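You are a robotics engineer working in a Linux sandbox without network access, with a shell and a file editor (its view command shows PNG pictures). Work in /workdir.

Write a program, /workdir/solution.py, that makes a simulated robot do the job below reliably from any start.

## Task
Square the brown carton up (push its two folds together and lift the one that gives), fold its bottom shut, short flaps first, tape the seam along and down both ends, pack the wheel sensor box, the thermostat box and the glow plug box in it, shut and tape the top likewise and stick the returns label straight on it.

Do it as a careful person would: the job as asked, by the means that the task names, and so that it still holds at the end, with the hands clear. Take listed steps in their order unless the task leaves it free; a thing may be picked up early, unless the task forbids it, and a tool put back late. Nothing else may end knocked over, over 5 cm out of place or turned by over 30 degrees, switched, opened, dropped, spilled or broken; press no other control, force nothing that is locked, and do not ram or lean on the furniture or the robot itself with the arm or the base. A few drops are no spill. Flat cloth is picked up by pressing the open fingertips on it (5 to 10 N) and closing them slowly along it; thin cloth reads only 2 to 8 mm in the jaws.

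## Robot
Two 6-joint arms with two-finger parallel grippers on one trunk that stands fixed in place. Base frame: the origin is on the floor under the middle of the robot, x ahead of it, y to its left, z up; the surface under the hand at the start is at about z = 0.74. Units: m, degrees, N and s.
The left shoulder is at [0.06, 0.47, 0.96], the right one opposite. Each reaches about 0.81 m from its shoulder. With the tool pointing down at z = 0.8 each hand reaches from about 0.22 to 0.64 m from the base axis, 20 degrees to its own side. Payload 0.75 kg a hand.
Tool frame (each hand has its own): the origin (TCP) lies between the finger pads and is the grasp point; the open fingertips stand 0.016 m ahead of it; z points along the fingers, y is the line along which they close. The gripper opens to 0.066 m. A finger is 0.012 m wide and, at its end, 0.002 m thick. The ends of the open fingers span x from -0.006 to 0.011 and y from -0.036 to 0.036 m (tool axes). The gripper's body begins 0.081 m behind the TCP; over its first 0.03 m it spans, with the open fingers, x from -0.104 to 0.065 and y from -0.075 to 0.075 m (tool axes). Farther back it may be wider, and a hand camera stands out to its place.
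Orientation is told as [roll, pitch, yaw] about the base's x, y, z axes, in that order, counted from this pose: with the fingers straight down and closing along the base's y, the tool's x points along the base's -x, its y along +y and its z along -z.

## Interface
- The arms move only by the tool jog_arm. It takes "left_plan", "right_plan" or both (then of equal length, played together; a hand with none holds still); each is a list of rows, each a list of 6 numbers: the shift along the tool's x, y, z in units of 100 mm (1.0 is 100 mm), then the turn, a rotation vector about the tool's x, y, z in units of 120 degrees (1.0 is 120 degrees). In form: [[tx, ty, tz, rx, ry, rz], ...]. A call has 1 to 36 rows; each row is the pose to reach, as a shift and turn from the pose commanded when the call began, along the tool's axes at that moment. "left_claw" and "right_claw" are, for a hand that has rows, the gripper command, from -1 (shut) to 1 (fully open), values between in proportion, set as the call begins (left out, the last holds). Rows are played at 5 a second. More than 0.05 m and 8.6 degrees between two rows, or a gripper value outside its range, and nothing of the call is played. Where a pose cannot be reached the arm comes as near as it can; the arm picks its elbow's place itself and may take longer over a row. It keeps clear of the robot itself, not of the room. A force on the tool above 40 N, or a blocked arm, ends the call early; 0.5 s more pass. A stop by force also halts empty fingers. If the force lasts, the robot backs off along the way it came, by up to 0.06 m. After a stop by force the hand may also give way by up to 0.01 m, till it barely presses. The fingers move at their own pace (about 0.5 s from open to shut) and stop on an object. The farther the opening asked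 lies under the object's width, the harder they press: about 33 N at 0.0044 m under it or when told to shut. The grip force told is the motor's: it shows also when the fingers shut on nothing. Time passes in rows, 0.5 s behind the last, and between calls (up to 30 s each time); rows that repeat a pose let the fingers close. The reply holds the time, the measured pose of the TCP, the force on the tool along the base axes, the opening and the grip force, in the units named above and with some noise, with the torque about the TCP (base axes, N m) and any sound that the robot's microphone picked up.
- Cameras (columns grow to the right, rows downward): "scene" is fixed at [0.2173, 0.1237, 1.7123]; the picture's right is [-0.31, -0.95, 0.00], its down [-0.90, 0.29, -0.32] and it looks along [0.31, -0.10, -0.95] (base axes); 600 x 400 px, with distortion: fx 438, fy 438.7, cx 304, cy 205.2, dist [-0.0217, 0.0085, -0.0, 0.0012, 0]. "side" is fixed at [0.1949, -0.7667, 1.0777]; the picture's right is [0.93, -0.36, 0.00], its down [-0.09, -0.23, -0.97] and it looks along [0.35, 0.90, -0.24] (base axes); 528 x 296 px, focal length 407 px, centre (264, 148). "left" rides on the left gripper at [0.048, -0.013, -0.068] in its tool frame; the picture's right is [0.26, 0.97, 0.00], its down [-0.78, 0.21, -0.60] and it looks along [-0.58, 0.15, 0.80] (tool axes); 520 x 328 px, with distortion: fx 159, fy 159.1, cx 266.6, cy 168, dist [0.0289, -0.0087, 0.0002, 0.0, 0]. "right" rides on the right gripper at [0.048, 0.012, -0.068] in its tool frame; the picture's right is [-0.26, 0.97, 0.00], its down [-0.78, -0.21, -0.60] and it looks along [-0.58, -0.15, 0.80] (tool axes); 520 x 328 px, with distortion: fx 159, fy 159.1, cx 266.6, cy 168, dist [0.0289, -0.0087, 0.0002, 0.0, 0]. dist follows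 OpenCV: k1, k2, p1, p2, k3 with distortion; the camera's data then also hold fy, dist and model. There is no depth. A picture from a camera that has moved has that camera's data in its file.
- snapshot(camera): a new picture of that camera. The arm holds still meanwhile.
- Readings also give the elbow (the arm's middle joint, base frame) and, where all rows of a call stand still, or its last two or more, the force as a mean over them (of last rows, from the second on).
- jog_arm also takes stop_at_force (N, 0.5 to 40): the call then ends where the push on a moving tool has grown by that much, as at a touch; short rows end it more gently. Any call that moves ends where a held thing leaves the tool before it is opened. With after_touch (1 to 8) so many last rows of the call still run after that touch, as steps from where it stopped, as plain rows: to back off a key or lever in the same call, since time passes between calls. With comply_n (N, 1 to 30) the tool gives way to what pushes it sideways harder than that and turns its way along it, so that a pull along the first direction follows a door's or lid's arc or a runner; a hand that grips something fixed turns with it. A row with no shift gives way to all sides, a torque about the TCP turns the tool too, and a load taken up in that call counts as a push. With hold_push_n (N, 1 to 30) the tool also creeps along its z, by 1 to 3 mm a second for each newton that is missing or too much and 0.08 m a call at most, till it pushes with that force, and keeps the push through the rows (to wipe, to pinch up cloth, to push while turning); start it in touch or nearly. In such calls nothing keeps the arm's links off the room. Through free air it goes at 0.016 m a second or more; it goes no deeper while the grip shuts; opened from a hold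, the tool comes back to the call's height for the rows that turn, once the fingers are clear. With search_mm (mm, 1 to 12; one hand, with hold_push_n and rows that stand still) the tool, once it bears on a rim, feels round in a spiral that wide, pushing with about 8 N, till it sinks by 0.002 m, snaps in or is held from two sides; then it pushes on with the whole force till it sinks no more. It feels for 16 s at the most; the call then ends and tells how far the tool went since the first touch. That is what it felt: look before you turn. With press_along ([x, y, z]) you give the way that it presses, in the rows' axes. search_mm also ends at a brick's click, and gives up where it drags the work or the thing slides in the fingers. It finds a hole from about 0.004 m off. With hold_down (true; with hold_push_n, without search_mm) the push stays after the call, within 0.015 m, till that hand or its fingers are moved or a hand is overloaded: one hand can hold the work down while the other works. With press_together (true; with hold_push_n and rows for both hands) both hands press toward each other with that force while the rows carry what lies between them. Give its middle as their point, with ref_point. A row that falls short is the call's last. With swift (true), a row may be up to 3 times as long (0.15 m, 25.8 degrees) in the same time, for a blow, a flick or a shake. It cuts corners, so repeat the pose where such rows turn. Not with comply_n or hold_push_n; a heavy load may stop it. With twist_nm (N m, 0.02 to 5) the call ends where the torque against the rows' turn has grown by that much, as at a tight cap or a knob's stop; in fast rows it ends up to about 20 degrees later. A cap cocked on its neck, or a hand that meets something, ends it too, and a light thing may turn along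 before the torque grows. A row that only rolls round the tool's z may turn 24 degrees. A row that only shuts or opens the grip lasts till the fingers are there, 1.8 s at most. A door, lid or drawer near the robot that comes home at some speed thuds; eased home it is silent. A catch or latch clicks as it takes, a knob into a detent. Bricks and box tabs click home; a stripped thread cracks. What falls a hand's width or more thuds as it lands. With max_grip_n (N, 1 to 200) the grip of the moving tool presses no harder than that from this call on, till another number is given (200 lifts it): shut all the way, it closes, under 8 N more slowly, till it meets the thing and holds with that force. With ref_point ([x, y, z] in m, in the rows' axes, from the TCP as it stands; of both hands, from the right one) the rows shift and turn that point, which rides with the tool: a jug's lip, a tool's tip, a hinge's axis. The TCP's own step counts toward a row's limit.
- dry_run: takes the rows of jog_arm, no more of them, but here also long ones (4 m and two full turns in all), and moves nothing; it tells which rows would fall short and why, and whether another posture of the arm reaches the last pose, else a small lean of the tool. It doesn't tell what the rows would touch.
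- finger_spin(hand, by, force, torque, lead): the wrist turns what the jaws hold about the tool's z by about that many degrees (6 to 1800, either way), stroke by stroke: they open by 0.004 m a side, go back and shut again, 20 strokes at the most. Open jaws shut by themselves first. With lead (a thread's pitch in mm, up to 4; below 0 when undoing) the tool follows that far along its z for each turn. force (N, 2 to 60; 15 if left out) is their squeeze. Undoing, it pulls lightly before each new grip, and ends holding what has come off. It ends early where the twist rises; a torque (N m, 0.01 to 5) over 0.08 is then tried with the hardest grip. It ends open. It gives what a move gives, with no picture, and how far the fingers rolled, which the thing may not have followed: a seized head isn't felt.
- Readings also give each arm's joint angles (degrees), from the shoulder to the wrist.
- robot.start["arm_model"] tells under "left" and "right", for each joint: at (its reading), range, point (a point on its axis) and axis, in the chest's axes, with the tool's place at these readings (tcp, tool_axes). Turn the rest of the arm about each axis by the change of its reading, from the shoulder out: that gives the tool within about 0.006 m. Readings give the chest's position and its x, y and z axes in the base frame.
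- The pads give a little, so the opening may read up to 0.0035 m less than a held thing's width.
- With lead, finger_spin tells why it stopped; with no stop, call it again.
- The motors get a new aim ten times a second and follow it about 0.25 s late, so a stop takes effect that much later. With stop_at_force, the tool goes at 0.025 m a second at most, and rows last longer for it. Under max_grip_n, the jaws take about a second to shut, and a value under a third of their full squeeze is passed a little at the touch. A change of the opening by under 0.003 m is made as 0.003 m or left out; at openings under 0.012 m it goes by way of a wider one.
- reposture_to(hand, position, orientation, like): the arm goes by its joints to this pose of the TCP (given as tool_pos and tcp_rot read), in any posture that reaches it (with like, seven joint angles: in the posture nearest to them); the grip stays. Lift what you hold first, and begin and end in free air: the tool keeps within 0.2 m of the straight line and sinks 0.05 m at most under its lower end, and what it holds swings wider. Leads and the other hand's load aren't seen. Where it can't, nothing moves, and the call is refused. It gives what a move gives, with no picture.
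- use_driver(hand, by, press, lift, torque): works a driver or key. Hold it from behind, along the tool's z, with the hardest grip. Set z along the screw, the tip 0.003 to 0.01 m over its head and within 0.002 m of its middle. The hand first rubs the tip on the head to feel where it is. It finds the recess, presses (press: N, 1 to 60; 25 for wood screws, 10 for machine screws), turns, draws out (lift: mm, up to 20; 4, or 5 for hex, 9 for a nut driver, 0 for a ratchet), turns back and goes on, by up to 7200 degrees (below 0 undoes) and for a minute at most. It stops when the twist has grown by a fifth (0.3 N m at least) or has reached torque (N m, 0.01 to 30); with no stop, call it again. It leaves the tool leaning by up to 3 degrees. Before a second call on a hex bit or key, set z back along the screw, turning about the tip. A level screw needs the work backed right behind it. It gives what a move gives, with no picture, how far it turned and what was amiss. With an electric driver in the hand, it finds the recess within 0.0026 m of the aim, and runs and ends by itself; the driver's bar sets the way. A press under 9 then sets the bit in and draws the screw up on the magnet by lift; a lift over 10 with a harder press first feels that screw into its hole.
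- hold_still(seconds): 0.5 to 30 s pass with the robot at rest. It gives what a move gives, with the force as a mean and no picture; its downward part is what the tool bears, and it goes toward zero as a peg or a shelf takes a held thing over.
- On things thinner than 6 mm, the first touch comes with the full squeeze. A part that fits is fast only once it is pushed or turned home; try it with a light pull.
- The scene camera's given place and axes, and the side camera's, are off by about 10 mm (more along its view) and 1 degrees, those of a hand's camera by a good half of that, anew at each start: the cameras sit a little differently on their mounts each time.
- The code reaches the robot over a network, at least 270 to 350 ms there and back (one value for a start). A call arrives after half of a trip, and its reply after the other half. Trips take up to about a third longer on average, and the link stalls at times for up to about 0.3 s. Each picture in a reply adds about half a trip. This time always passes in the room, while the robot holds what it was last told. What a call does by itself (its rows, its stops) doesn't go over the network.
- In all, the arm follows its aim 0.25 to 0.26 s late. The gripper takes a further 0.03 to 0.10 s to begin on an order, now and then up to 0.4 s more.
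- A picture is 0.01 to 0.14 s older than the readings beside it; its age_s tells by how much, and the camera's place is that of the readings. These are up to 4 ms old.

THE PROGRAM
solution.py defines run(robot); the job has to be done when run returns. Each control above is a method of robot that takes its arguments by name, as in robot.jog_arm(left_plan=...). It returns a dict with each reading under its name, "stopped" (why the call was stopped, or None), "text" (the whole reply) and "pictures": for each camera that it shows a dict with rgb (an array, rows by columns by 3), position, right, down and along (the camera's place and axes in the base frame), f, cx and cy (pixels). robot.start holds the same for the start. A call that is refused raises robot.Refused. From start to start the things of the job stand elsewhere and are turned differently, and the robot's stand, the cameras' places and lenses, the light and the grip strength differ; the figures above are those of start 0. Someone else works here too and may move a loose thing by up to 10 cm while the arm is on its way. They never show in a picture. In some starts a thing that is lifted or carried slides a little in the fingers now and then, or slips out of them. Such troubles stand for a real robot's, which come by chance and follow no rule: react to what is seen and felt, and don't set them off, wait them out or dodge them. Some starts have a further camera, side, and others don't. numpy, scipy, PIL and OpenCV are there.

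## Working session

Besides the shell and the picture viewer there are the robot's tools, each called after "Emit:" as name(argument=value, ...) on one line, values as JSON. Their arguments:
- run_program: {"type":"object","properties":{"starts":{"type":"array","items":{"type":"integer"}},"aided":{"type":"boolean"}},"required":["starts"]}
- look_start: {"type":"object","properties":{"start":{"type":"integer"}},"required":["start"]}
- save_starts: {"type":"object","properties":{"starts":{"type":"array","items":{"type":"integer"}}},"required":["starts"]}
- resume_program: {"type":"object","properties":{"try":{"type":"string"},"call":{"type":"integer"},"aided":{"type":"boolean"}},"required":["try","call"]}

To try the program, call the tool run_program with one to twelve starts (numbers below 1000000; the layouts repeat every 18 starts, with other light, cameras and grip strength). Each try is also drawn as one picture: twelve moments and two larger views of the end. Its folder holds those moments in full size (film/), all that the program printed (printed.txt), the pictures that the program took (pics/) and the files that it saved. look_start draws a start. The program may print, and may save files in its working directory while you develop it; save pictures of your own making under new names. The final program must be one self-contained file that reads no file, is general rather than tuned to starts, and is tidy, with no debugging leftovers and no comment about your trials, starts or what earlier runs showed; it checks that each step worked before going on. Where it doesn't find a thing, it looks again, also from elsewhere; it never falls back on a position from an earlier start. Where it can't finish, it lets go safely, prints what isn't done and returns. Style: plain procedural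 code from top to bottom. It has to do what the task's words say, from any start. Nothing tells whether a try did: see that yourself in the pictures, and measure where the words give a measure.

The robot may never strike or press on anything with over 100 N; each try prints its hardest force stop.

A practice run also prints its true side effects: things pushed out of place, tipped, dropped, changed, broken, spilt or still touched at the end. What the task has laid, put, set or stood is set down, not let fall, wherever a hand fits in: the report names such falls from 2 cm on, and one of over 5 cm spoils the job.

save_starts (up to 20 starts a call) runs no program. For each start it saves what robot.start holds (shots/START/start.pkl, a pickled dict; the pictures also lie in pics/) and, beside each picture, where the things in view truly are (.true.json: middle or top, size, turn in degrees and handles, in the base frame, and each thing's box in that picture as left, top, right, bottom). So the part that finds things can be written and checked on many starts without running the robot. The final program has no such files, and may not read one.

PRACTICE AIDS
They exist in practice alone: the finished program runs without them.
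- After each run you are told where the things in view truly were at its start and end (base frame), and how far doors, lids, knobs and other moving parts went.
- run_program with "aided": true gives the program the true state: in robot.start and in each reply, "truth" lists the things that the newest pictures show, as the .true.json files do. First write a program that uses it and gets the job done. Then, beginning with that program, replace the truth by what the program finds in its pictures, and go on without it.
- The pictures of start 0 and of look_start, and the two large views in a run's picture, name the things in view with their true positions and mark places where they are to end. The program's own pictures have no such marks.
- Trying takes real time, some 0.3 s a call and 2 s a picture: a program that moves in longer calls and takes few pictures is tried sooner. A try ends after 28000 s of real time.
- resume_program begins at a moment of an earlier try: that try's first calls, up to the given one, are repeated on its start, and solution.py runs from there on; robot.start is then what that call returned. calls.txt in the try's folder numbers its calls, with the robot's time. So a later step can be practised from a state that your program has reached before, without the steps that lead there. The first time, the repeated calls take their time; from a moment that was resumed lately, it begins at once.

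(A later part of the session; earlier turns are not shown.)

```bash
cd /workdir && cat src/0_geometry.py src/1_things.py
```

```text
"""Square up, tape, pack, shut and label a returns carton with two arms."""
from collections import namedtuple
from functools import cache, partial
from itertools import product
from types import SimpleNamespace

import cv2
import numpy as np
from scipy.ndimage import maximum_filter
from scipy.spatial.transform import Rotation

# ---------------------------------------------------------------- geometry
# Lengths are in m and angles in degrees. A pose is a pair (position, rotation matrix).

X, Y, Z = np.eye(3)
SIDE = {"left": 1, "right": -1}
DOWN = np.diag([-1.0, 1.0, -1.0])
BENCH = 0.74
norm = np.linalg.norm


class Trouble(Exception):
    """A step did not go as planned."""


def vec(*parts):
    return np.array(parts, float)


def unit(v):
    return v / norm(v, axis=-1, keepdims=True)


def sin(deg):
    return np.sin(np.radians(deg))


def cos(deg):
    return np.cos(np.radians(deg))


def heading(v):
    return np.degrees(np.arctan2(v[1], v[0]))


def wrap(deg, period=360):
    return (deg + period / 2) % period - period / 2


def spin(axis, deg=1.0):
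    return Rotation.from_rotvec(np.multiply.outer(deg, axis), degrees=True).as_matrix()


def turn_between(a, b):
    """The rotation vector, in the axes of a, that turns a into b."""
    return Rotation.from_matrix(a.T @ b).as_rotvec(degrees=True)


def blend(a, b, share):
    return a[0] + (b[0] - a[0]) * share, a[1] @ spin(turn_between(a[1], b[1]), share)


def compose(a, b):
    """Pose b, given in the axes of pose a, in the axes that a is given in."""
    return a[0] + a[1] @ b[0], a[1] @ b[1]


def inverse(a):
    return -a[0] @ a[1], a[1].T


def shifted(pose, shift):
    return pose[0] + shift, pose[1]


def pointing(azimuth, dip, roll=0):
    """Tool axes with the fingers along an azimuth, dipped below level, and the camera under them."""
    return spin(Z, azimuth) @ spin(Y, dip - 90) @ DOWN @ spin(Z, roll)


def tip_at(point, axes, x=0.0, y=0.0):
    """The tool pose that puts the spot (x, y) of the fingertips' plane on a point."""
    return point - axes @ vec(x, y, 0.016), axes
# ---------------------------------------------------------------- the things
# A thing is a list of blocks in its own axes. Its state holds its place, its roll, pitch and yaw,
# and the angles of its creases. The state of a held thing counts from the tool.

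LONG, WIDE, TALL, FLAP, BOARD = 0.24, 0.17, 0.101, 0.086, 0.0037
END, FLANK = (LONG + BOARD) / 2, (WIDE + BOARD) / 2
LONG_HINGE, SHORT_HINGE = TALL / 2, TALL / 2 - 0.004
LID = LONG_HINGE + BOARD / 2
ROLLER = 0.012
BOXES = {"wheel sensor box": ("teal", vec(0.095, 0.052, 0.036)),
         "glow plug box": ("purple", vec(0.11, 0.046, 0.028)),
         "thermostat box": ("orange", vec(0.075, 0.055, 0.04))}
# Where a state holds what. Each end of the carton lists its two short flaps, then its two long ones.
PITCH, YAW, SHEAR = 4, 5, 6
FLAPS = {-1: [7, 8, 9, 10], 1: [11, 12, 13, 14]}

Block = namedtuple("Block", "middle half colour axes sides", defaults=(None, np.eye(3), 4))


def carton_blocks(state):
    """Eight flaps and four walls. The seam runs along y and the top faces z."""
    slant = vec(-sin(state[SHEAR]), -cos(state[SHEAR]), 0)
    sides = [(-s * slant, WIDE, s * Y * LONG / 2, SHORT_HINGE) for s in (1, -1)]
    sides += [(s * Y, LONG, s * slant * WIDE / 2, LONG_HINGE) for s in (-1, 1)]
    walls, flaps = [], []
    for along, width, inside, hinge in sides:
        axes = np.c_[along, -Z, np.cross(Z, along)]
        walls.append(Block(inside + axes[:, 2] * BOARD / 2, vec(width / 2, hinge, BOARD / 2), "brown", axes))
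    for end in FLAPS:
        for wall, angle in zip(walls, state[FLAPS[end]]):
            axes = wall.axes @ spin(X, end * angle)
            middle = wall.middle + end * (Z * wall.half[1] - axes[:, 1] * FLAP / 2)
            flaps.append(Block(middle, vec(wall.half[0] - 0.0025, FLAP / 2, BOARD / 2), "brown", axes))
    return flaps + walls


def gun_blocks(_):
    """Hub, roll, handle and roller. The roller is at the origin and the handle runs along x."""
    return [Block(vec(0.1025, 0.06, 0), vec(0.036, 0.036, 0.025), "red", sides=24),
            Block(vec(0.1025, 0.06, 0), vec(0.0543, 0.0543, 0.0238), "orange", sides=24),
            Block(vec(0.2265, 0.033, 0), vec(0.065, 0.0096, 0.0155), "red"),
            Block(vec(0.003, 0.006, 0), vec(0.017, 0.02, 0.029))]


def label_blocks(_):
    return [Block(vec(0, 0, 0), vec(0.057, 0.038, 0.0002), "white")]


def feeder_blocks(_):
    return [Block(vec(0, 0, 0), vec(0.058, 0.059, 0.036), "slate")]


def leaflet_blocks(_):
    """The leaning board, from the middle of its lower edge."""
    axes = spin(Y, -60)
    return [Block(axes[:, 0] * 0.1515 + Z * 0.004, vec(0.1515, 0.2105, 0.001), "white", axes)]


def box_blocks(name):
    colour, size = BOXES[name]
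    return lambda _: [Block(vec(0, 0, 0), size / 2, colour)]


SHAPES = {"carton": carton_blocks, "gun": gun_blocks, "label": label_blocks, "feeder": feeder_blocks,
          "leaflet": leaflet_blocks, **{name: box_blocks(name) for name in BOXES}}


def thing(shape, *state):
    return SimpleNamespace(shape=shape, state=vec(*state), holder=None)


def pose_of(state):
    return state[:3].copy(), Rotation.from_euler("xyz", state[3:6], degrees=True).as_matrix()


def set_pose(state, pose):
    state[:6] = *pose[0], *Rotation.from_matrix(pose[1]).as_euler("xyz", degrees=True)


def resting_height(name, state):
    """How high a thing's origin is when, turned as in a state, it has its lowest corner on the bench."""
    up = pose_of(state)[1][2]
    return BENCH - min(block.middle @ up - abs(up @ block.axes) @ block.half for block in SHAPES[name](state))


def on_bench(name, state):
    state = vec(*state)
    state[2] = resting_height(name, state)
    return state


things = {}
job = SimpleNamespace(gun_home=None, packed=[])
```

```bash
cd /workdir && cat src/2_arm.py
```

```text
# ---------------------------------------------------------------- the arms

LINKS = np.array([[0, 0, 0], [0.05955, 0, 0.3], [0, 0, 0.3], [0, 0, 0], [0, 0, 0], [0, 0, 0.1997]])
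LOW = vec(-175, -104, 2, -175, -105, -175)
HIGH = vec(175, 70, 160, 175, 126, 175)
# Balls (x, y, z, radius) in tool axes that cover the hand's body and one shut finger.
BODY = np.array([[-0.08, 0, -0.112, 0.033], [-0.045, 0, -0.12, 0.028], [0.048, 0, -0.08, 0.026],
                 [0, 0.033, -0.108, 0.03], [0, -0.033, -0.108, 0.03], [0, 0, -0.148, 0.042],
                 [0, 0, -0.197, 0.036]])
FINGER = np.array([[0, 0.002, 0.01, 0.005], [0.003, 0.005, -0.01, 0.009],
                   [0.008, 0.01, -0.035, 0.015], [0.008, 0.019, -0.066, 0.025]])

arm = {hand: SimpleNamespace(
    q=None,                  # the joint readings that the last move was meant to give
    aim=None,                # the commanded pose
    lag=np.zeros(6),         # on which side of its friction each joint rests, -1 to 1
    fix=np.zeros(12),        # offsets of the joints, and shift (mm) and turn of the camera
    weight=0.0,              # of what is held, N
    held=np.zeros((0, 4)),   # balls that cover what is held, the first at its middle
) for hand in SIDE}
link = SimpleNamespace(robot=None, now={}, heard="")
FIXTURES = {"bench": Block(vec(0.7, 0, BENCH - 0.1), vec(0.53, 1, 0.1)),
            "trunk": Block(vec(0, 0, 0.5), vec(0.178, 0.7, 0.338)),
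            "rack": Block(vec(0, 0.9, 1), vec(0.5, 0.3, 1))}


def call(control, **arguments):
    reply = getattr(link.robot, control)(**arguments)
    link.now.update(reply)
    link.heard += "".join(line for line in reply["text"].splitlines() if line.startswith("heard"))
    return reply


def shoulder(hand):
    return vec(0.06, 0.47 * SIDE[hand], 0.96)


def chain(hand, q):
    """The joints' points and the TCP, the joints' axes, and the tool's axes, for one or many postures."""
    roll = -SIDE[hand] * Z
    points, axes, frame = [shoulder(hand) + 0 * q[..., :3]], [], np.eye(3)
    for i, axis in enumerate((roll, Y, Y, roll, Y, roll)):
        frame = frame @ spin(axis, q[..., i])
        axes.append(frame @ axis)
        points.append(points[-1] + frame @ LINKS[i])
    return points, axes, frame


def tool(hand, q):
    points, _, frame = chain(hand, q)
    return points[-1], frame


def postures(hand, pose):
    """The two postures that give a tool pose, or none."""
    wrist = pose[0] - pose[1] @ LINKS[5] - shoulder(hand)
    span, upper, fore = norm(wrist), norm(LINKS[1]), norm(LINKS[2])
    if span >= upper + fore:
        return []
    crook = np.degrees(np.arctan2(LINKS[1, 0], LINKS[1, 2]))
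    elbow = np.degrees(np.arccos((span**2 - upper**2 - fore**2) / (2 * upper * fore))) + crook
    lean = np.degrees(np.arccos(wrist[2] / span)
                      - np.arccos((span**2 + upper**2 - fore**2) / (2 * upper * span))) - crook
    m = (spin(Z, heading(wrist)) @ spin(Y, lean + elbow)).T @ pose[1]
    a, b, c = heading(m[:, 2]), np.degrees(np.arccos(min(m[2, 2], 1))), heading(m[2] * [-1, 1, 0])
    s = -SIDE[hand]
    return [vec(s * heading(wrist), lean, elbow, s * wrap(a + k), b * cos(k), s * wrap(c + k)) for k in (0, 180)]


def posture_near(hand, pose, q):
    found = [q + wrap(other - q) for other in postures(hand, pose)]
    if not found:
        raise Trouble(f"a pose is out of the {hand} hand's reach")
    return min(found, key=lambda other: abs(other - q).sum())


def read_pose(hand):
    angles = link.now[hand + "_tcp_rot"]
    return vec(*link.now[hand + "_tool_pos"]), Rotation.from_euler("xyz", angles, degrees=True).as_matrix() @ DOWN


def read_joints(hand):
    """The joint readings, refined by the finer reading of the tool's pose."""
    coarse = np.delete(link.now[hand + "_joint angles"], 2)
    return posture_near(hand, read_pose(hand), coarse) if postures(hand, read_pose(hand)) else coarse


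def opening(hand):
    return link.now[hand + "_opening"]


def actual(hand):
    """Where the tool is."""
    return tool(hand, read_joints(hand) + arm[hand].fix[:6])


def meant_joints(hand):
    return arm[hand].q + arm[hand].fix[:6]


def meant(hand, shift=0):
    """Where the tool was last sent, or a pose shifted from there."""
    position, axes = tool(hand, meant_joints(hand))
    return position + shift, axes


def aim_for(hand, q, lag):
    """The pose to command so that the soft joints, with their sag and friction, come to read q."""
    points, axes, frame = chain(hand, q)
    weights = [(1, 7.8, (points[1] + points[2]) / 2), (2, 7.8, (points[2] + points[3]) / 2),
               (4, 9.8, points[4] + frame[:, 2] * 0.08)]
    weights += [(5, arm[hand].weight, points[6] + frame @ ball[:3]) for ball in arm[hand].held[:1]]
    torque = vec(*[sum(weight * np.cross(axes[j], middle - points[j])[2]
                       for last, weight, middle in weights if j <= last) for j in range(6)])
    sag = torque * vec(0, 0.18, 0.08, 0.5, 0.35, 0.5)
    friction = vec(0.19, 0.54, 0.14, 0.2, 0.25, 0.2) + abs(torque) * vec(0, 0.075, 0.075, 0.1, 0.15, 0)
    return tool(hand, q + sag + lag * friction)


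def settle(hand):
    """Take the readings of a hand that hangs free as the start of its next move."""
    arm[hand].q = read_joints(hand)
    arm[hand].aim = aim_for(hand, arm[hand].q, arm[hand].lag)


def follow(paths, **options):
    """Play lists of postures, one for each hand, as rows."""
    rows = {hand: [(arm[hand].q, arm[hand].lag, arm[hand].aim)] for hand in paths}
    for step in zip(*paths.values()):
        ends, parts = {}, 1
        for hand, q in zip(paths, step):
            q = q - arm[hand].fix[:6]
            before, lag, aim = rows[hand][-1]
            lag = np.clip(lag + (q - before) / 0.08, -1, 1)
            end = aim_for(hand, q, lag)
            ends[hand] = q, lag, aim, end
            parts = max(parts, 1 + int(max(norm(end[0] - aim[0]) / 0.049, norm(turn_between(aim[1], end[1])) / 8.5)))
        for hand, (q, lag, aim, end) in ends.items():
            rows[hand] += [(q, lag, blend(aim, end, (k + 1) / parts)) for k in range(parts)]
    for first in range(1, max(map(len, rows.values())), 36):
        for hand in paths:
            origin, frame = arm[hand].aim
            batch = rows[hand][first:first + 36]
            options[hand + "_plan"] = [np.r_[(position - origin) @ frame * 10, turn_between(frame, axes) / 120].tolist()
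                                       for _, _, (position, axes) in batch]
        reply = call("jog_arm", **options)
        if reply["stopped"] or "out of reach" in reply["text"]:
            for hand in paths:
                settle(hand)
            raise Trouble(reply["stopped"] or "a move fell short")
        for hand in paths:
            arm[hand].q, arm[hand].lag, arm[hand].aim = rows[hand][first:first + 36][-1]


def claw(width):
    return float(np.clip(width / 0.033 - 1, -1, 1))


def move(ways, step=0.02, turn=6, pause=0, free=False, jaws=None, **options):
    """Take one hand or both along straight lines through a pose or a list of poses.

    With free, the hands are known to end in free air. jaws is the opening to set.
    """
    paths = {hand: [meant_joints(hand)] for hand in ways}
    for stage in zip(*[way if isinstance(way, list) else [way] for way in ways.values()]):
        legs = {hand: (tool(hand, paths[hand][-1]), pose) for hand, pose in zip(ways, stage)}
        count = 1 + int(max(max(norm(b[0] - a[0]) / step, norm(turn_between(a[1], b[1])) / turn)
                            for a, b in legs.values()))
        for (hand, (a, b)), k in product(legs.items(), range(count)):
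            paths[hand].append(posture_near(hand, blend(a, b, (k + 1) / count), paths[hand][-1]))
    if jaws is not None:
        options.update({hand + "_claw": claw(jaws) for hand in ways})
    follow({hand: path[1:] + path[-1:] * pause for hand, path in paths.items()}, **options)
    if free:
        for hand in ways:
            settle(hand)


def balls(hand, q, jaws=None):
    """Middles and radii of balls that cover the forearm, the hand and its load, for many postures."""
    finger = FINGER + vec(0, (opening(hand) if jaws is None else jaws) / 2, 0, 0)
    local = np.vstack([BODY, finger, finger * [1, -1, 1, 1], arm[hand].held])
    points, _, frames = chain(hand, q)
    forearm = np.stack([points[3] + (points[2] - points[3]) * k / 6 for k in range(1, 7)], axis=1)
    middles = points[6][:, None] + np.einsum("nij,kj->nki", frames, local[:, :3])
    return np.concatenate([middles, forearm], axis=1), np.r_[local[:, 3], [0.032] * 6]


def place(name, joints=None):
    """The pose of a thing; of a held one, with its arm at these joint readings or else where it was sent."""
    pose, hand = pose_of(things[name].state), things[name].holder
    if hand is None:
        return pose
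    return compose(tool(hand, (joints[hand] if joints else arm[hand].q) + arm[hand].fix[:6]), pose)


def blocks(name, joints=None):
    """The blocks of a thing or fixture in the base frame."""
    if name in FIXTURES:
        return [FIXTURES[name]]
    position, axes = place(name, joints)
    return [block._replace(middle=position + axes @ block.middle, axes=axes @ block.axes)
            for block in things[name].shape(things[name].state)]


def distance(points, block):
    beyond = abs((points - block.middle) @ block.axes) - block.half
    return norm(np.maximum(beyond, 0), axis=-1) + np.minimum(beyond.max(axis=-1), 0)


def gaps(hand, q, jaws=None, ignore=()):
    """For many postures, the gap to each block around and to the other arm."""
    middles, radii = balls(hand, q, jaws)
    around = [*FIXTURES, *[name for name in things if not things[name].holder]]
    found = [distance(middles, block) for name in around if name not in ignore for block in blocks(name)]
    found.append(norm(middles - shoulder(hand) + Z * 0.04, axis=2) - 0.11)
    for other in SIDE:
        if other != hand and other not in ignore:
            theirs, sizes = balls(other, meant_joints(other)[None])
            found.append((norm(middles[:, :, None] - theirs, axis=3) - sizes).min(axis=2) - 0.012)
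    return (np.array(found) - radii).min(axis=2).T


def postures_along(hand, poses, start):
    path = [start]
    for pose in poses:
        path.append(posture_near(hand, pose, path[-1]))
    return np.array(path[1:])


def best_posture(hand, poses, jaws=None, ignore=()):
    """The posture from which a hand best gets through some poses, and the room it has (below 0: none)."""
    dense = poses[:1] + [blend(a, b, k / 3) for a, b in zip(poses, poses[1:]) for k in (1, 2, 3)]
    found = [(None, -np.inf)]
    if all(postures(hand, pose) for pose in dense):
        for start in sorted(postures(hand, poses[0]), key=lambda q: norm(q - arm[hand].q)):
            path = postures_along(hand, dense, start)
            spare = min((path - LOW).min() - 6, (HIGH - path).min() - 6, path[:, 2].min() - 22,
                        (path[:, 4] * np.sign(start[4])).min() - 10)
            if spare > 0:
                found.append((start, min(0.02, spare / 800, gaps(hand, path, jaws, ignore).min())))
    return max(found, key=lambda pair: pair[1])


def room(hand, poses, jaws=None, touching=("carton",)):
    """How much room a hand has along some poses, apart from what it is meant to touch."""
    return best_posture(hand, poses, jaws, ("bench", *touching, *SIDE))[1]


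def between_postures(a, b, step):
    """Postures from a to b. Where the wrist passes through straight, it alone moves."""
    stops = [a, b]
    if a[4] * b[4] < 0:
        straight = a + (b - a) * a[4] / (a[4] - b[4])
        stops[1:1] = [straight + np.eye(6)[4] * np.clip(end[4], -8, 8) for end in (a, b)]
    return np.vstack([np.linspace(a, b, 2 + int(norm((b - a) * vec(1.5, 1.5, 1.2, 0.8, 1, 0.8)) / step))[1:]
                      for a, b in zip(stops, stops[1:])])


def route(hand, start, end):
    """Postures through which an arm gets from start to end clear of everything."""
    least = np.minimum(0.02, gaps(hand, np.array([start, end])).min(axis=0) - 0.002)

    def clear(a, b):
        return (gaps(hand, between_postures(a, b, 2.5)) > least).all()

    if clear(start, end):
        return [end]
    dice = np.random.default_rng(0)
    for spread in (0.5, 1, 2):
        vias = start + dice.uniform(-0.3, 1.3, (100, 1)).clip(0, 1) * (end - start)
        vias += spread * dice.normal([0, -15, -5, 0, 0, 0], [15, 15, 15, 15, 15, 15], (100, 6))
        vias = vias.clip(LOW + 8, HIGH - 8)
        vias = [via for via in vias if via[2] > 25 and max(via[4] * np.sign([start[4], end[4]])) > 12]
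        pairs = product([via for via in vias if clear(start, via)], [via for via in vias if clear(via, end)])
        for a, b in sorted(pairs, key=lambda pair: norm(np.diff([start, *pair, end], axis=0), axis=1).sum())[:200]:
            if clear(a, b):
                return [a, end] if a is b else [a, b, end]
    raise Trouble(f"the {hand} arm finds no clear way")


def withdraw(hand):
    """Take a hand that is close to something straight away from it."""
    position, axes = meant(hand)
    now = gaps(hand, meant_joints(hand)[None])[0]
    if now.min() > 0.015:
        return
    found = []
    for direction in (Z, -axes[:, 2], Z - axes[:, 2], *(spin(Z, np.arange(0, 360, 45)) @ vec(1, 0, 0.5))):
        way = [(position + unit(direction) * far, axes) for far in (0.005, 0.01, 0.02, 0.035, 0.05)]
        if postures(hand, way[-1]):
            path = postures_along(hand, way, meant_joints(hand))
            after = gaps(hand, path)
            worse = np.minimum(after - np.minimum(now, 0.005), 0).min()
            found.append((((path > LOW + 3) & (path < HIGH - 3)).all(), after[-1].min() + 5 * worse, way[-1]))
    move({hand: max(found, key=lambda option: option[:2])[2]}, step=0.012, free=True)


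def travel(hand, end, step=9):
    """Bring an arm through free air to a posture."""
    if abs(meant_joints(hand) - end).max() > 10:
        withdraw(hand)
    stops = [meant_joints(hand)] + route(hand, meant_joints(hand), end)
    follow({hand: np.vstack([between_postures(a, b, step) for a, b in zip(stops, stops[1:])])})
    settle(hand)
    if abs(meant_joints(hand) - end).max() > 45:
        raise Trouble(f"the {hand} arm took another posture")


def set_jaws(hands, width, pause=3, **options):
    move({hand: meant(hand) for hand in hands}, jaws=width, pause=pause, **options)


def grip(hands, force, least, most):
    """Shut the jaws, and check that they stop on something of the expected width."""
    set_jaws(hands, 0, pause=7, max_grip_n=force)
    for hand in hands:
        if not least <= opening(hand) <= most:
            raise Trouble(f"the {hand} hand got no proper grip")


def begin_way(hand, poses, jaws=None, touching=("carton",)):
    """Bring a hand to the first of some poses, in a posture that serves for them all."""
    end, space = best_posture(hand, poses, jaws, ("bench", *touching, *SIDE))
    if space < -0.004:
        raise Trouble(f"the {hand} hand has no room or reach for its work")
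    if jaws is not None and abs(jaws - opening(hand)) > 0.003:
        withdraw(hand)
        set_jaws([hand], jaws, pause=2, max_grip_n=200)
    travel(hand, end)


def rest(hand):
    """Park a hand beside its shoulder, out of the scene camera's view of the bench."""
    begin_way(hand, [(vec(0.24, 0.47 * SIDE[hand], 1.0), pointing(0, 85))])


def hold(hand, name, weight):
    """Note that a thing now rides with a hand."""
    state = things[name].state
    set_pose(state, compose(inverse(actual(hand)), pose_of(state)))
    things[name].holder, arm[hand].weight = hand, weight
    position, axes = pose_of(state)
    cover = []
    for block in things[name].shape(state):
        radius, longest = np.median(block.half), block.half.argmax()
        ends = np.linspace(-1, 1, 1 + 2 * int(block.half.max() / radius / 1.3)) * (block.half.max() - 0.8 * radius)
        cover += [np.r_[position + axes @ (block.middle + block.axes[:, longest] * end), radius * 1.1]
                  for end in sorted(ends * (len(ends) > 1), key=abs)]
    arm[hand].held = np.array(cover)


def unhold(name):
    """Note that a thing no longer rides with its hand."""
    hand = things[name].holder
    set_pose(things[name].state, place(name))
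    things[name].holder, arm[hand].weight, arm[hand].held = None, 0.0, np.zeros((0, 4))
```

```bash
cd /workdir && cat src/3_sight.py src/4_find.py
```

```text
# ---------------------------------------------------------------- seeing
# Things are found by laying the outlines of their blocks on the edges in the pictures.

# Lowest and highest hue, saturation and brightness, once the bench's brown has been made neutral.
COLOURS = {"brown": ((22, 0.28, 0.08), (48, 1, 2)), "orange": ((13, 0.64, 0.12), (40, 1, 2)),
           "red": ((-15, 0.5, 0.12), (11, 1, 2)), "teal": ((165, 0.3, 0.12), (200, 1, 2)),
           "purple": ((245, 0.25, 0.1), (290, 1, 2)), "white": ((-60, 0, 0.55), (300, 0.2, 2)),
           "slate": ((170, 0.05, 0), (260, 0.7, 0.45)),
           "dark": ((-60, 0, 0), (300, 1, 0.12)), "grey": ((-60, 0, 0), (300, 0.25, 0.55))}
BROWN = vec(1, 0.8, 0.53)
scene_fix = np.zeros(6)


def snapshot(camera):
    """A new picture with all that is needed to measure in it."""
    picture = call("snapshot", camera=camera)["pictures"][camera]
    rgb = cv2.GaussianBlur(picture["rgb"].astype(np.float32) / 255, (0, 0), 0.6)
    wood = rgb[cv2.inRange(cv2.cvtColor(rgb, cv2.COLOR_RGB2HSV), (20, 0.25, 0.2), (60, 0.62, 1)) > 0]
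    if len(wood) > 5000:
        gain = BROWN / np.median(wood, axis=0)
        rgb *= gain / gain[1]
    hsv = cv2.cvtColor(rgb, cv2.COLOR_RGB2HSV)
    hsv[..., 0] = (hsv[..., 0] + 60) % 360 - 60
    mount = vec(*picture["position"]), np.c_[picture["right"], picture["down"], picture["along"]]
    view = SimpleNamespace(
        camera=camera, mount=compose(inverse(read_pose(camera)), mount) if camera in SIDE else mount,
        focal=vec(picture["f"], picture.get("fy", picture["f"])), centre=vec(picture["cx"], picture["cy"]),
        lens=picture.get("dist", [0] * 4)[:4], joints={hand: read_joints(hand) for hand in SIDE},
        lab=cv2.cvtColor(rgb.clip(0, 1), cv2.COLOR_RGB2LAB) * np.float32([1, 1.5, 1.5]),
        shows={name: np.float32(cv2.inRange(hsv, *limits) > 0) for name, limits in COLOURS.items()})
    arms = arms_in(view) * np.maximum(view.shows["dark"], view.shows["grey"])
    view.free = 1 - cv2.dilate(cv2.erode(arms, np.ones((3, 3))), np.ones((9, 9)), borderValue=1)
    return view


def eye(view):
    """The pose of the camera that took a view."""
    if view.camera not in SIDE:
        return compose(view.mount, (scene_fix[:3] / 1000, spin(scene_fix[3:])))
    fix = arm[view.camera].fix
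    return compose(tool(view.camera, view.joints[view.camera] + fix[:6]),
                   (view.mount[0] + fix[6:9] / 1000, spin(fix[9:]) @ view.mount[1]))


def project(view, points):
    position, axes = eye(view)
    local = (points - position) @ axes
    x, y = np.moveaxis(local[..., :2] / np.maximum(local[..., 2:], 1e-3), -1, 0)
    (k1, k2, p1, p2), r2 = view.lens, np.minimum(x * x + y * y, 4.5)
    gain = 1 + r2 * (k1 + r2 * k2) + 2 * np.clip(p1 * y + p2 * x, -0.1, 0.1)
    return np.stack([x * gain + p2 * r2, y * gain + p1 * r2], axis=-1) * view.focal + view.centre


def sample(image, pixels):
    """An image's values at a list or a table of pixels; 0 outside it."""
    values = np.zeros(pixels.shape[:-1] + image.shape[2:], np.float32)
    if len(pixels):
        values.flat = cv2.remap(image, np.float32(pixels).reshape(len(pixels), -1, 2), None, cv2.INTER_LINEAR)
    return values


def arms_in(view):
    """A mask of where the arms may show."""
    position, axes = eye(view)
    rows, columns = view.lab.shape[:2]
    grid = (np.dstack(np.meshgrid(np.arange(2, columns, 4), np.arange(2, rows, 4))) - view.centre) / view.focal
    rays = unit(np.dstack([grid, np.ones(grid.shape[:2])])) @ axes.T
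    mask = np.zeros(grid.shape[:2], np.float32)
    for hand, q in view.joints.items():
        middles, radii = balls(hand, (q + arm[hand].fix[:6])[None])
        away = middles[0] - position
        along = np.maximum(rays @ away.T, 0)
        spans = norm(away, axis=1)
        mask[(spans**2 - along**2 < np.minimum(radii + 0.015, spans * 0.7)**2 * (spans > radii)).any(axis=2)] = 1
    return cv2.resize(mask, (columns, rows), interpolation=cv2.INTER_NEAREST)


@cache
def edge_spots(half, sides):
    """Spots along the edges of a block: place, direction and the two faces that meet there."""
    angles = np.arange(sides) * 360 / sides
    faces = spin(Z, angles) @ X / half
    corners = spin(Z, angles - 180 / sides) @ X * half / cos(180 / sides)
    spots = []
    for k in range(sides):
        up = Z * half[2]
        edges = [(corners[k - 1] + s * up, corners[k] + s * up, s * Z / half[2]) for s in (1, -1)]
        for a, b, face in edges + [(corners[k] - up, corners[k] + up, faces[k])]:
            count = round(norm(b - a) / 0.008)
            spots += [(a + (b - a) * (i + 0.5) / count, unit(b - a), faces[k - 1], face) for i in range(count)]
    return np.array(spots)


def ray_enters(position, rays, block):
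    """At what multiple of their length some rays enter a block; infinite where they miss it."""
    start, steps = (position - block.middle) @ block.axes, rays @ block.axes + 1e-12
    enter = ((-np.sign(steps) * block.half - start) / steps).max(axis=1)
    leave = ((np.sign(steps) * block.half - start) / steps).min(axis=1)
    return np.where((enter < leave) & (leave > 0), enter, np.inf)


def outline(view, name):
    """The spots where the outline of a thing should show, with the way out of it in the picture."""
    position, parts, found = eye(view)[0], blocks(name, view.joints), []
    for index, block in enumerate(parts):
        spots = edge_spots(tuple(block.half), block.sides)
        facing = spots[:, 2:] @ ((position - block.middle) @ block.axes) > 1
        spots = spots[(facing[:, 0] != facing[:, 1]) & bool(block.colour)]
        found.append((np.full(len(spots), index), spots[:, 0] / block.half, *(spots.swapaxes(0, 1)[:2] @ block.axes.T)))
    part, local, out, along = map(np.concatenate, zip(*found))
    points = np.array([block.middle for block in parts])[part] + out
    rays = points - position
    aside = unit(np.cross(rays, along))
    aside *= np.sign((aside * out).sum(axis=1, keepdims=True)) * norm(rays, axis=1, keepdims=True) / view.focal[0]
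    keep = rays @ eye(view)[1][:, 2] > 0.02
    for index, block in enumerate(parts):
        alike = np.array([abs(other.axes[:, 2] @ block.axes[:, 2]) > 0.95 for other in parts])[part]
        enters = ray_enters(position, rays + aside, block)
        keep &= (part == index) | np.where(alike & (name == "carton"), np.isinf(enters), enters > 1)
    for block in [block for other in things if other != name for block in blocks(other, view.joints)]:
        keep &= ray_enters(position, rays, block) > 0.995
    pixels = project(view, points)
    normals = unit((project(view, points + along * 1e-4) - pixels)[:, ::-1] * [1, -1] + 1e-12)
    normals *= np.sign((normals * (project(view, points + aside) - pixels)).sum(axis=1, keepdims=True))
    return SimpleNamespace(part=part[keep], local=local[keep], points=points[keep], pixels=pixels[keep],
                           normals=normals[keep], colours=np.array([block.colour for block in parts])[part[keep]])


def contrast(view, pixels, normals, colour):
    """How sharply a patch of a colour ends at some pixels, going along the normals."""
    across, along = (norm(sample(view.lab, pixels + step) - sample(view.lab, pixels - step), axis=-1)
                     for step in (normals * 0.7, normals[..., ::-1] * [0.7, -0.7]))
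    inside, outside = (sample(view.shows[colour], pixels + normals * reach) for reach in (-1.5, 2))
    return np.maximum(across - along, 0) * inside * (1 - 0.9 * outside * (colour != "brown")) * sample(view.free, pixels)


def belief(strength):
    return strength**2 / (strength**2 + 6)


def match(view, name, window):
    """The outline's spots that the arms leave free, each with the edge found within some pixels of it."""
    spots = outline(view, name)
    free = sample(view.free, spots.pixels) > 0.5
    spots = SimpleNamespace(**{key: values[free] for key, values in vars(spots).items()})
    offsets = np.arange(-window, window + 0.1, 0.25 if window < 5 else 1)
    pixels = spots.pixels[:, None] + spots.normals[:, None] * offsets[:, None]
    strength = np.zeros(pixels.shape[:2])
    for colour in set(spots.colours):
        own = spots.colours == colour
        strength[own] = contrast(view, pixels[own], spots.normals[own, None], colour)
    merit = belief(strength) * (strength >= maximum_filter(strength, (1, 7))) * np.exp(-(offsets / window)**2 / 2)
    spots.edges, spots.belief = pixels[np.arange(len(pixels)), merit.argmax(axis=1)], merit.max(axis=1)
    return spots


def agreement(views, name):
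    """The share of a thing's outline that lies on edges. An outline that hardly shows counts for little."""
    beliefs = np.concatenate([match(view, name, 2).belief for view in views])
    return beliefs.sum() / (len(beliefs) + 6)


def fit(views, names, unknowns, windows):
    """Adjust unknowns, pairs of an array and how far off it may be, till the outlines lie on the edges."""
    slots = [(values, i, spreads[i]) for values, spreads in unknowns for i in np.flatnonzero(spreads)]
    gone = np.zeros(len(slots))

    def misses():
        parts = [Block(*map(np.array, zip(*blocks(name, views[0].joints)))) for name in names]
        found = []
        for view, matches in zip(views, marks):
            points = [block.middle[m.part] + np.einsum("nij,nj->ni", block.axes[m.part], m.local * block.half[m.part])
                      for block, m in zip(parts, matches)]
            found.append(project(view, np.concatenate(points)))
        return ((np.concatenate(found) - edges) * normals).sum(axis=1)

    for window in windows:
        marks = [[match(view, name, window) for name in names] for view in views]
        edges, normals, beliefs = map(np.concatenate, zip(*[(m.edges, m.normals, m.belief) for row in marks for m in row]))
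        now, slopes, step = misses(), [], np.zeros(len(slots))
        for values, i, spread in slots:
            values[i] += spread / 100
            slopes.append((misses() - now) * 100)
            values[i] -= spread / 100
        slopes = np.array(slopes)
        for _ in range(12):
            weighted = slopes * 0.3 * beliefs / (1 + ((now + step @ slopes) / (window / 3))**2) / (window / 2)**2
            step = -np.linalg.solve(weighted @ slopes.T + np.eye(len(slots)), weighted @ now + gone)
        gone += step
        for (values, i, spread), part in zip(slots, step):
            values[i] += spread * part


def search(view, name, reach):
    """The three states, within a reach in x, y and yaw, in which a thing's outline best suits a view."""
    state = things[name].state
    guess = state.copy()
    size = max(norm(block.middle) + norm(block.half) for block in things[name].shape(state))
    xs, ys, yaws = (np.linspace(-limit, limit, 1 + 2 * int(limit / step + 0.5))
                    for limit, step in zip(reach, (0.007, 0.007, min(0.5 / size, 10))))
    shifts = np.stack(np.meshgrid(xs, ys, 0, indexing="ij"), axis=-1)[:, :, 0]
    grid = np.dstack(np.meshgrid(np.arange(view.lab.shape[1]), np.arange(view.lab.shape[0])))

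    @cache
    def edge_map(colour, sector):
        edges = belief(contrast(view, grid, vec(cos(sector * 20), sin(sector * 20)), colour)) + 0.3 * (1 - view.free)
        return cv2.GaussianBlur(maximum_filter(cv2.blur(np.float32(edges), (2, 2)), 3), (0, 0), 1) - np.float32(0.3)

    scores = np.zeros((len(yaws), len(xs), len(ys)))
    for score, yaw in zip(scores, yaws):
        state[YAW] = guess[YAW] + yaw
        spots, first = outline(view, name), blocks(name)[0]
        likely = sample(cv2.blur(view.shows[first.colour], (15, 15)) + 1 - view.free, project(view, first.middle + shifts)) > 0.1
        chosen = slice(None, None, 1 + len(spots.points) // 120)
        for point, normal, colour in zip(spots.points[chosen], spots.normals[chosen], spots.colours[chosen]):
            values = sample(edge_map(colour, round(heading(normal) / 20) % 18), project(view, point + shifts[likely]))
            score[likely] += values / len(spots.points[chosen])
    state[:] = guess
    peaks = np.argsort(-scores * (scores >= maximum_filter(scores, 5)), axis=None)[:3]
    return [guess + np.r_[shifts[i, j], 0, 0, yaws[k], 0 * guess[6:]] for k, i, j in zip(*np.unravel_index(peaks, scores.shape))]
# ---------------------------------------------------------------- finding the things

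SURE = 0.55
# Where and how each thing is first looked for: a state, and how far in x, y and yaw it may be from that.
AREAS = {"carton": (on_bench("carton", [0.48, 0, 0, 0, 90, 0, 2] + [0] * 8), (0.2, 0.25, 45)),
         "gun": (on_bench("gun", [0.5, -0.45, 0, 180, 0, 90]), (0.3, 0.3, 70)),
         "label": (vec(0.45, -0.35, BENCH + 0.075, 0, 0, 0), (0.27, 0.27, 60)),
         "leaflet": (vec(0.75, 0, BENCH, 0, 0, 0), (0.22, 0.3, 35)),
         **{name: (on_bench(name, [0.5, 0.2, 0, 0, 0, 0]), (0.33, 0.5, 90)) for name in BOXES}}
# Viewpoints (x, y, z, azimuth, dip, roll) of the left hand; those of the right are their mirror images.
VIEWPOINTS = [(0.4, 0.4, 1.0, 0, 80, 0), (0.51, 0.31, 0.92, -120, 60, 0), (0.51, 0.16, 0.91, -120, 60, 0),
              (0.34, 0.04, 0.91, 0, 60, 0), (0.37, 0.03, 0.92, 0, 60, 90), (0.32, 0.06, 0.89, 0, 40, 180),
              (0.33, 0.14, 0.89, 30, 40, 180), (0.47, 0.34, 0.9, -90, 40, 180), (0.51, 0.27, 0.93, -120, 60, 180)]


def scan_flaps(views, flaps):
    """Give some flaps the angles at which their outlines suit the views best."""
    state, angles, scores = things["carton"].state, np.arange(-26, 112, 4), []
    expected = state[flaps]
    for angle in angles:
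        state[flaps] = angle
        merit = sum(np.bincount(m.part, m.belief - 0.45, 12) for m in [match(view, "carton", 3) for view in views])
        scores.append(merit[np.subtract(flaps, SHEAR + 1)] - abs(angle - expected) / 15)
    state[flaps] = angles[np.argmax(scores, axis=0)]


def polish(views, name):
    """Settle a thing's state on the edges near it, and tell how well it then agrees with the views."""
    state = things[name].state
    creases = 2 * (state[SHEAR:] < [180] + [80] * 8) * (state[SHEAR] > 10) if name == "carton" else []
    fit(views, [name], [(state, [0.01, 0.01, 0, 0, 0, 5, *creases])], (8, 5, 3, 2))
    return agreement(views, name)


def locate(views, name, guesses, reach):
    """Give a thing the best state within reach of some guesses, if that is sure."""
    state, found = things[name].state, [(SURE, things[name].state.copy())]
    for guess in guesses:
        state[:] = guess
        for start in [guess] + search(views[0], name, reach):
            state[:] = start
            found.append((polish(views, name), state.copy()))
    score, state[:] = max(found, key=lambda pair: pair[0])
    return score > SURE


def look(name, hands=(), guesses=None):
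    """Find a thing anew, near where it is expected, and give the views that it was found in."""
    views = [snapshot(camera) for camera in ("scene", *hands)]
    guesses = guesses or [things[name].state.copy()]
    for view in sorted(views, key=lambda view: view.camera == "scene" and in_view(view, name) < 0.5):
        others = [other for other in views if other is not view]
        if locate([view] + others, name, guesses, (0.11, 0.11, 90 if name in BOXES else 30)):
            return views
    raise Trouble(f"the {name} is not seen where it should be")


def in_view(view, name):
    """The share of a thing's outline that is in a picture and not behind an arm."""
    free = sample(view.free, outline(view, name).pixels)
    return free.sum() / max(len(free), 1)


def view_from(hand, viewpoint):
    """A list of the hand's view from a viewpoint; empty where there is no room."""
    x, y, z, azimuth, dip, roll = viewpoint
    way = [(vec(x, y * SIDE[hand], z), pointing(azimuth * SIDE[hand], dip, roll * SIDE[hand]))]
    if room(hand, way, 0.066, ()) < 0.01:
        return []
    begin_way(hand, way, 0.066, ())
    return [snapshot(hand)]


def hunt(name, guesses, reach):
    """Look for a thing with the arms out of the way, and then with the hands' cameras."""
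    for hand in SIDE:
        rest(hand)
    found = locate([snapshot("scene")], name, guesses, reach)
    for hand in sorted(SIDE, key=lambda hand: -SIDE[hand] * guesses[0][1]):
        for viewpoint in (0.36, 0.4, 1.05, 0, 75, 0), (0.3, 0.28, 1.12, -50, 60, 0):
            if not found:
                views = view_from(hand, viewpoint)
                found = views and locate(views, name, guesses, reach)
        rest(hand)
    if not found:
        raise Trouble(f"the {name} is not found")


def seek(name, guesses=None):
    """Find a thing anew while both hands are free."""
    guesses = guesses or [things[name].state.copy()]
    try:
        look(name, guesses=guesses)
    except Trouble:
        hunt(name, guesses, (0.25, 0.35, 90) if name in BOXES else (0.18, 0.18, 50))


def approach(name, plan, jaws, touching=()):
    """Bring hands to the ways that a plan gives for a thing, and follow the thing if it moved meanwhile."""
    for _ in range(4):
        before = plan()
        for hand, way in before.items():
            begin_way(hand, way, jaws, (name, *touching))
        look(name, before)
        ways = plan()
        if all(norm(ways[hand][0][0] - way[0][0]) < 0.015 and norm(turn_between(ways[hand][0][1], way[0][1])) < 10
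               for hand, way in before.items()):
            return ways
    raise Trouble(f"the {name} does not stay in its place")


def survey():
    """Find all things, and find the errors of the cameras and joints from many views of them."""
    things.clear()
    for hand in SIDE:
        rest(hand)
    views = [snapshot("scene")]
    for name, (guess, reach) in AREAS.items():
        things[name] = thing(SHAPES[name], *guess)
        if not locate(views, name, [guess], reach):
            hunt(name, [guess], reach)
    for hand in SIDE:
        views += [view for viewpoint in VIEWPOINTS for view in view_from(hand, viewpoint)]
        rest(hand)
    errors = [(arm[hand].fix, [0.4, 0.4, 0.4, 3, 3, 3, 6, 6, 6, 0.5, 0.5, 0.5]) for hand in SIDE]
    places = [(found.state, [0.03, 0.03, 0, 0, 0, 3]) for found in things.values()]
    fit(views, list(things), errors + places + [(scene_fix, [12, 12, 20, 1, 1, 1])], (30, 30, 20, 20, 12, 8, 4, 3, 2, 2))
    if min(agreement(views, name) for name in things) < SURE:
        raise Trouble("the cameras do not agree on where the things are")
    job.gun_home = place("gun")
    place_feeder()


def place_feeder():
    position, axes = place("label")
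    things["feeder"] = thing(feeder_blocks, *position + axes @ vec(0.026, 0, -0.038), 0, 0, heading(axes[:, 0]))


def look_in_hand(name):
    """See how a held thing sits between the fingers, in which it may have slid."""
    state, found = things[name].state, []
    views, before = [snapshot(things[name].holder)], state.copy()
    for slide in (0, -0.015, 0.015):
        state[:] = before + [slide, 0, 0, 0, 0, 0]
        fit(views, [name], [(state, [0.01, 0.0005, 0.005, 0.5, 5, 0.5])], (25, 15, 8, 4, 3))
        found.append((agreement(views, name), state.copy()))
    score, state[:] = max(found, key=lambda pair: pair[0])
    if score < 0.35:
        state[:] = before
        raise Trouble(f"the {name} is not seen in the hand")
```

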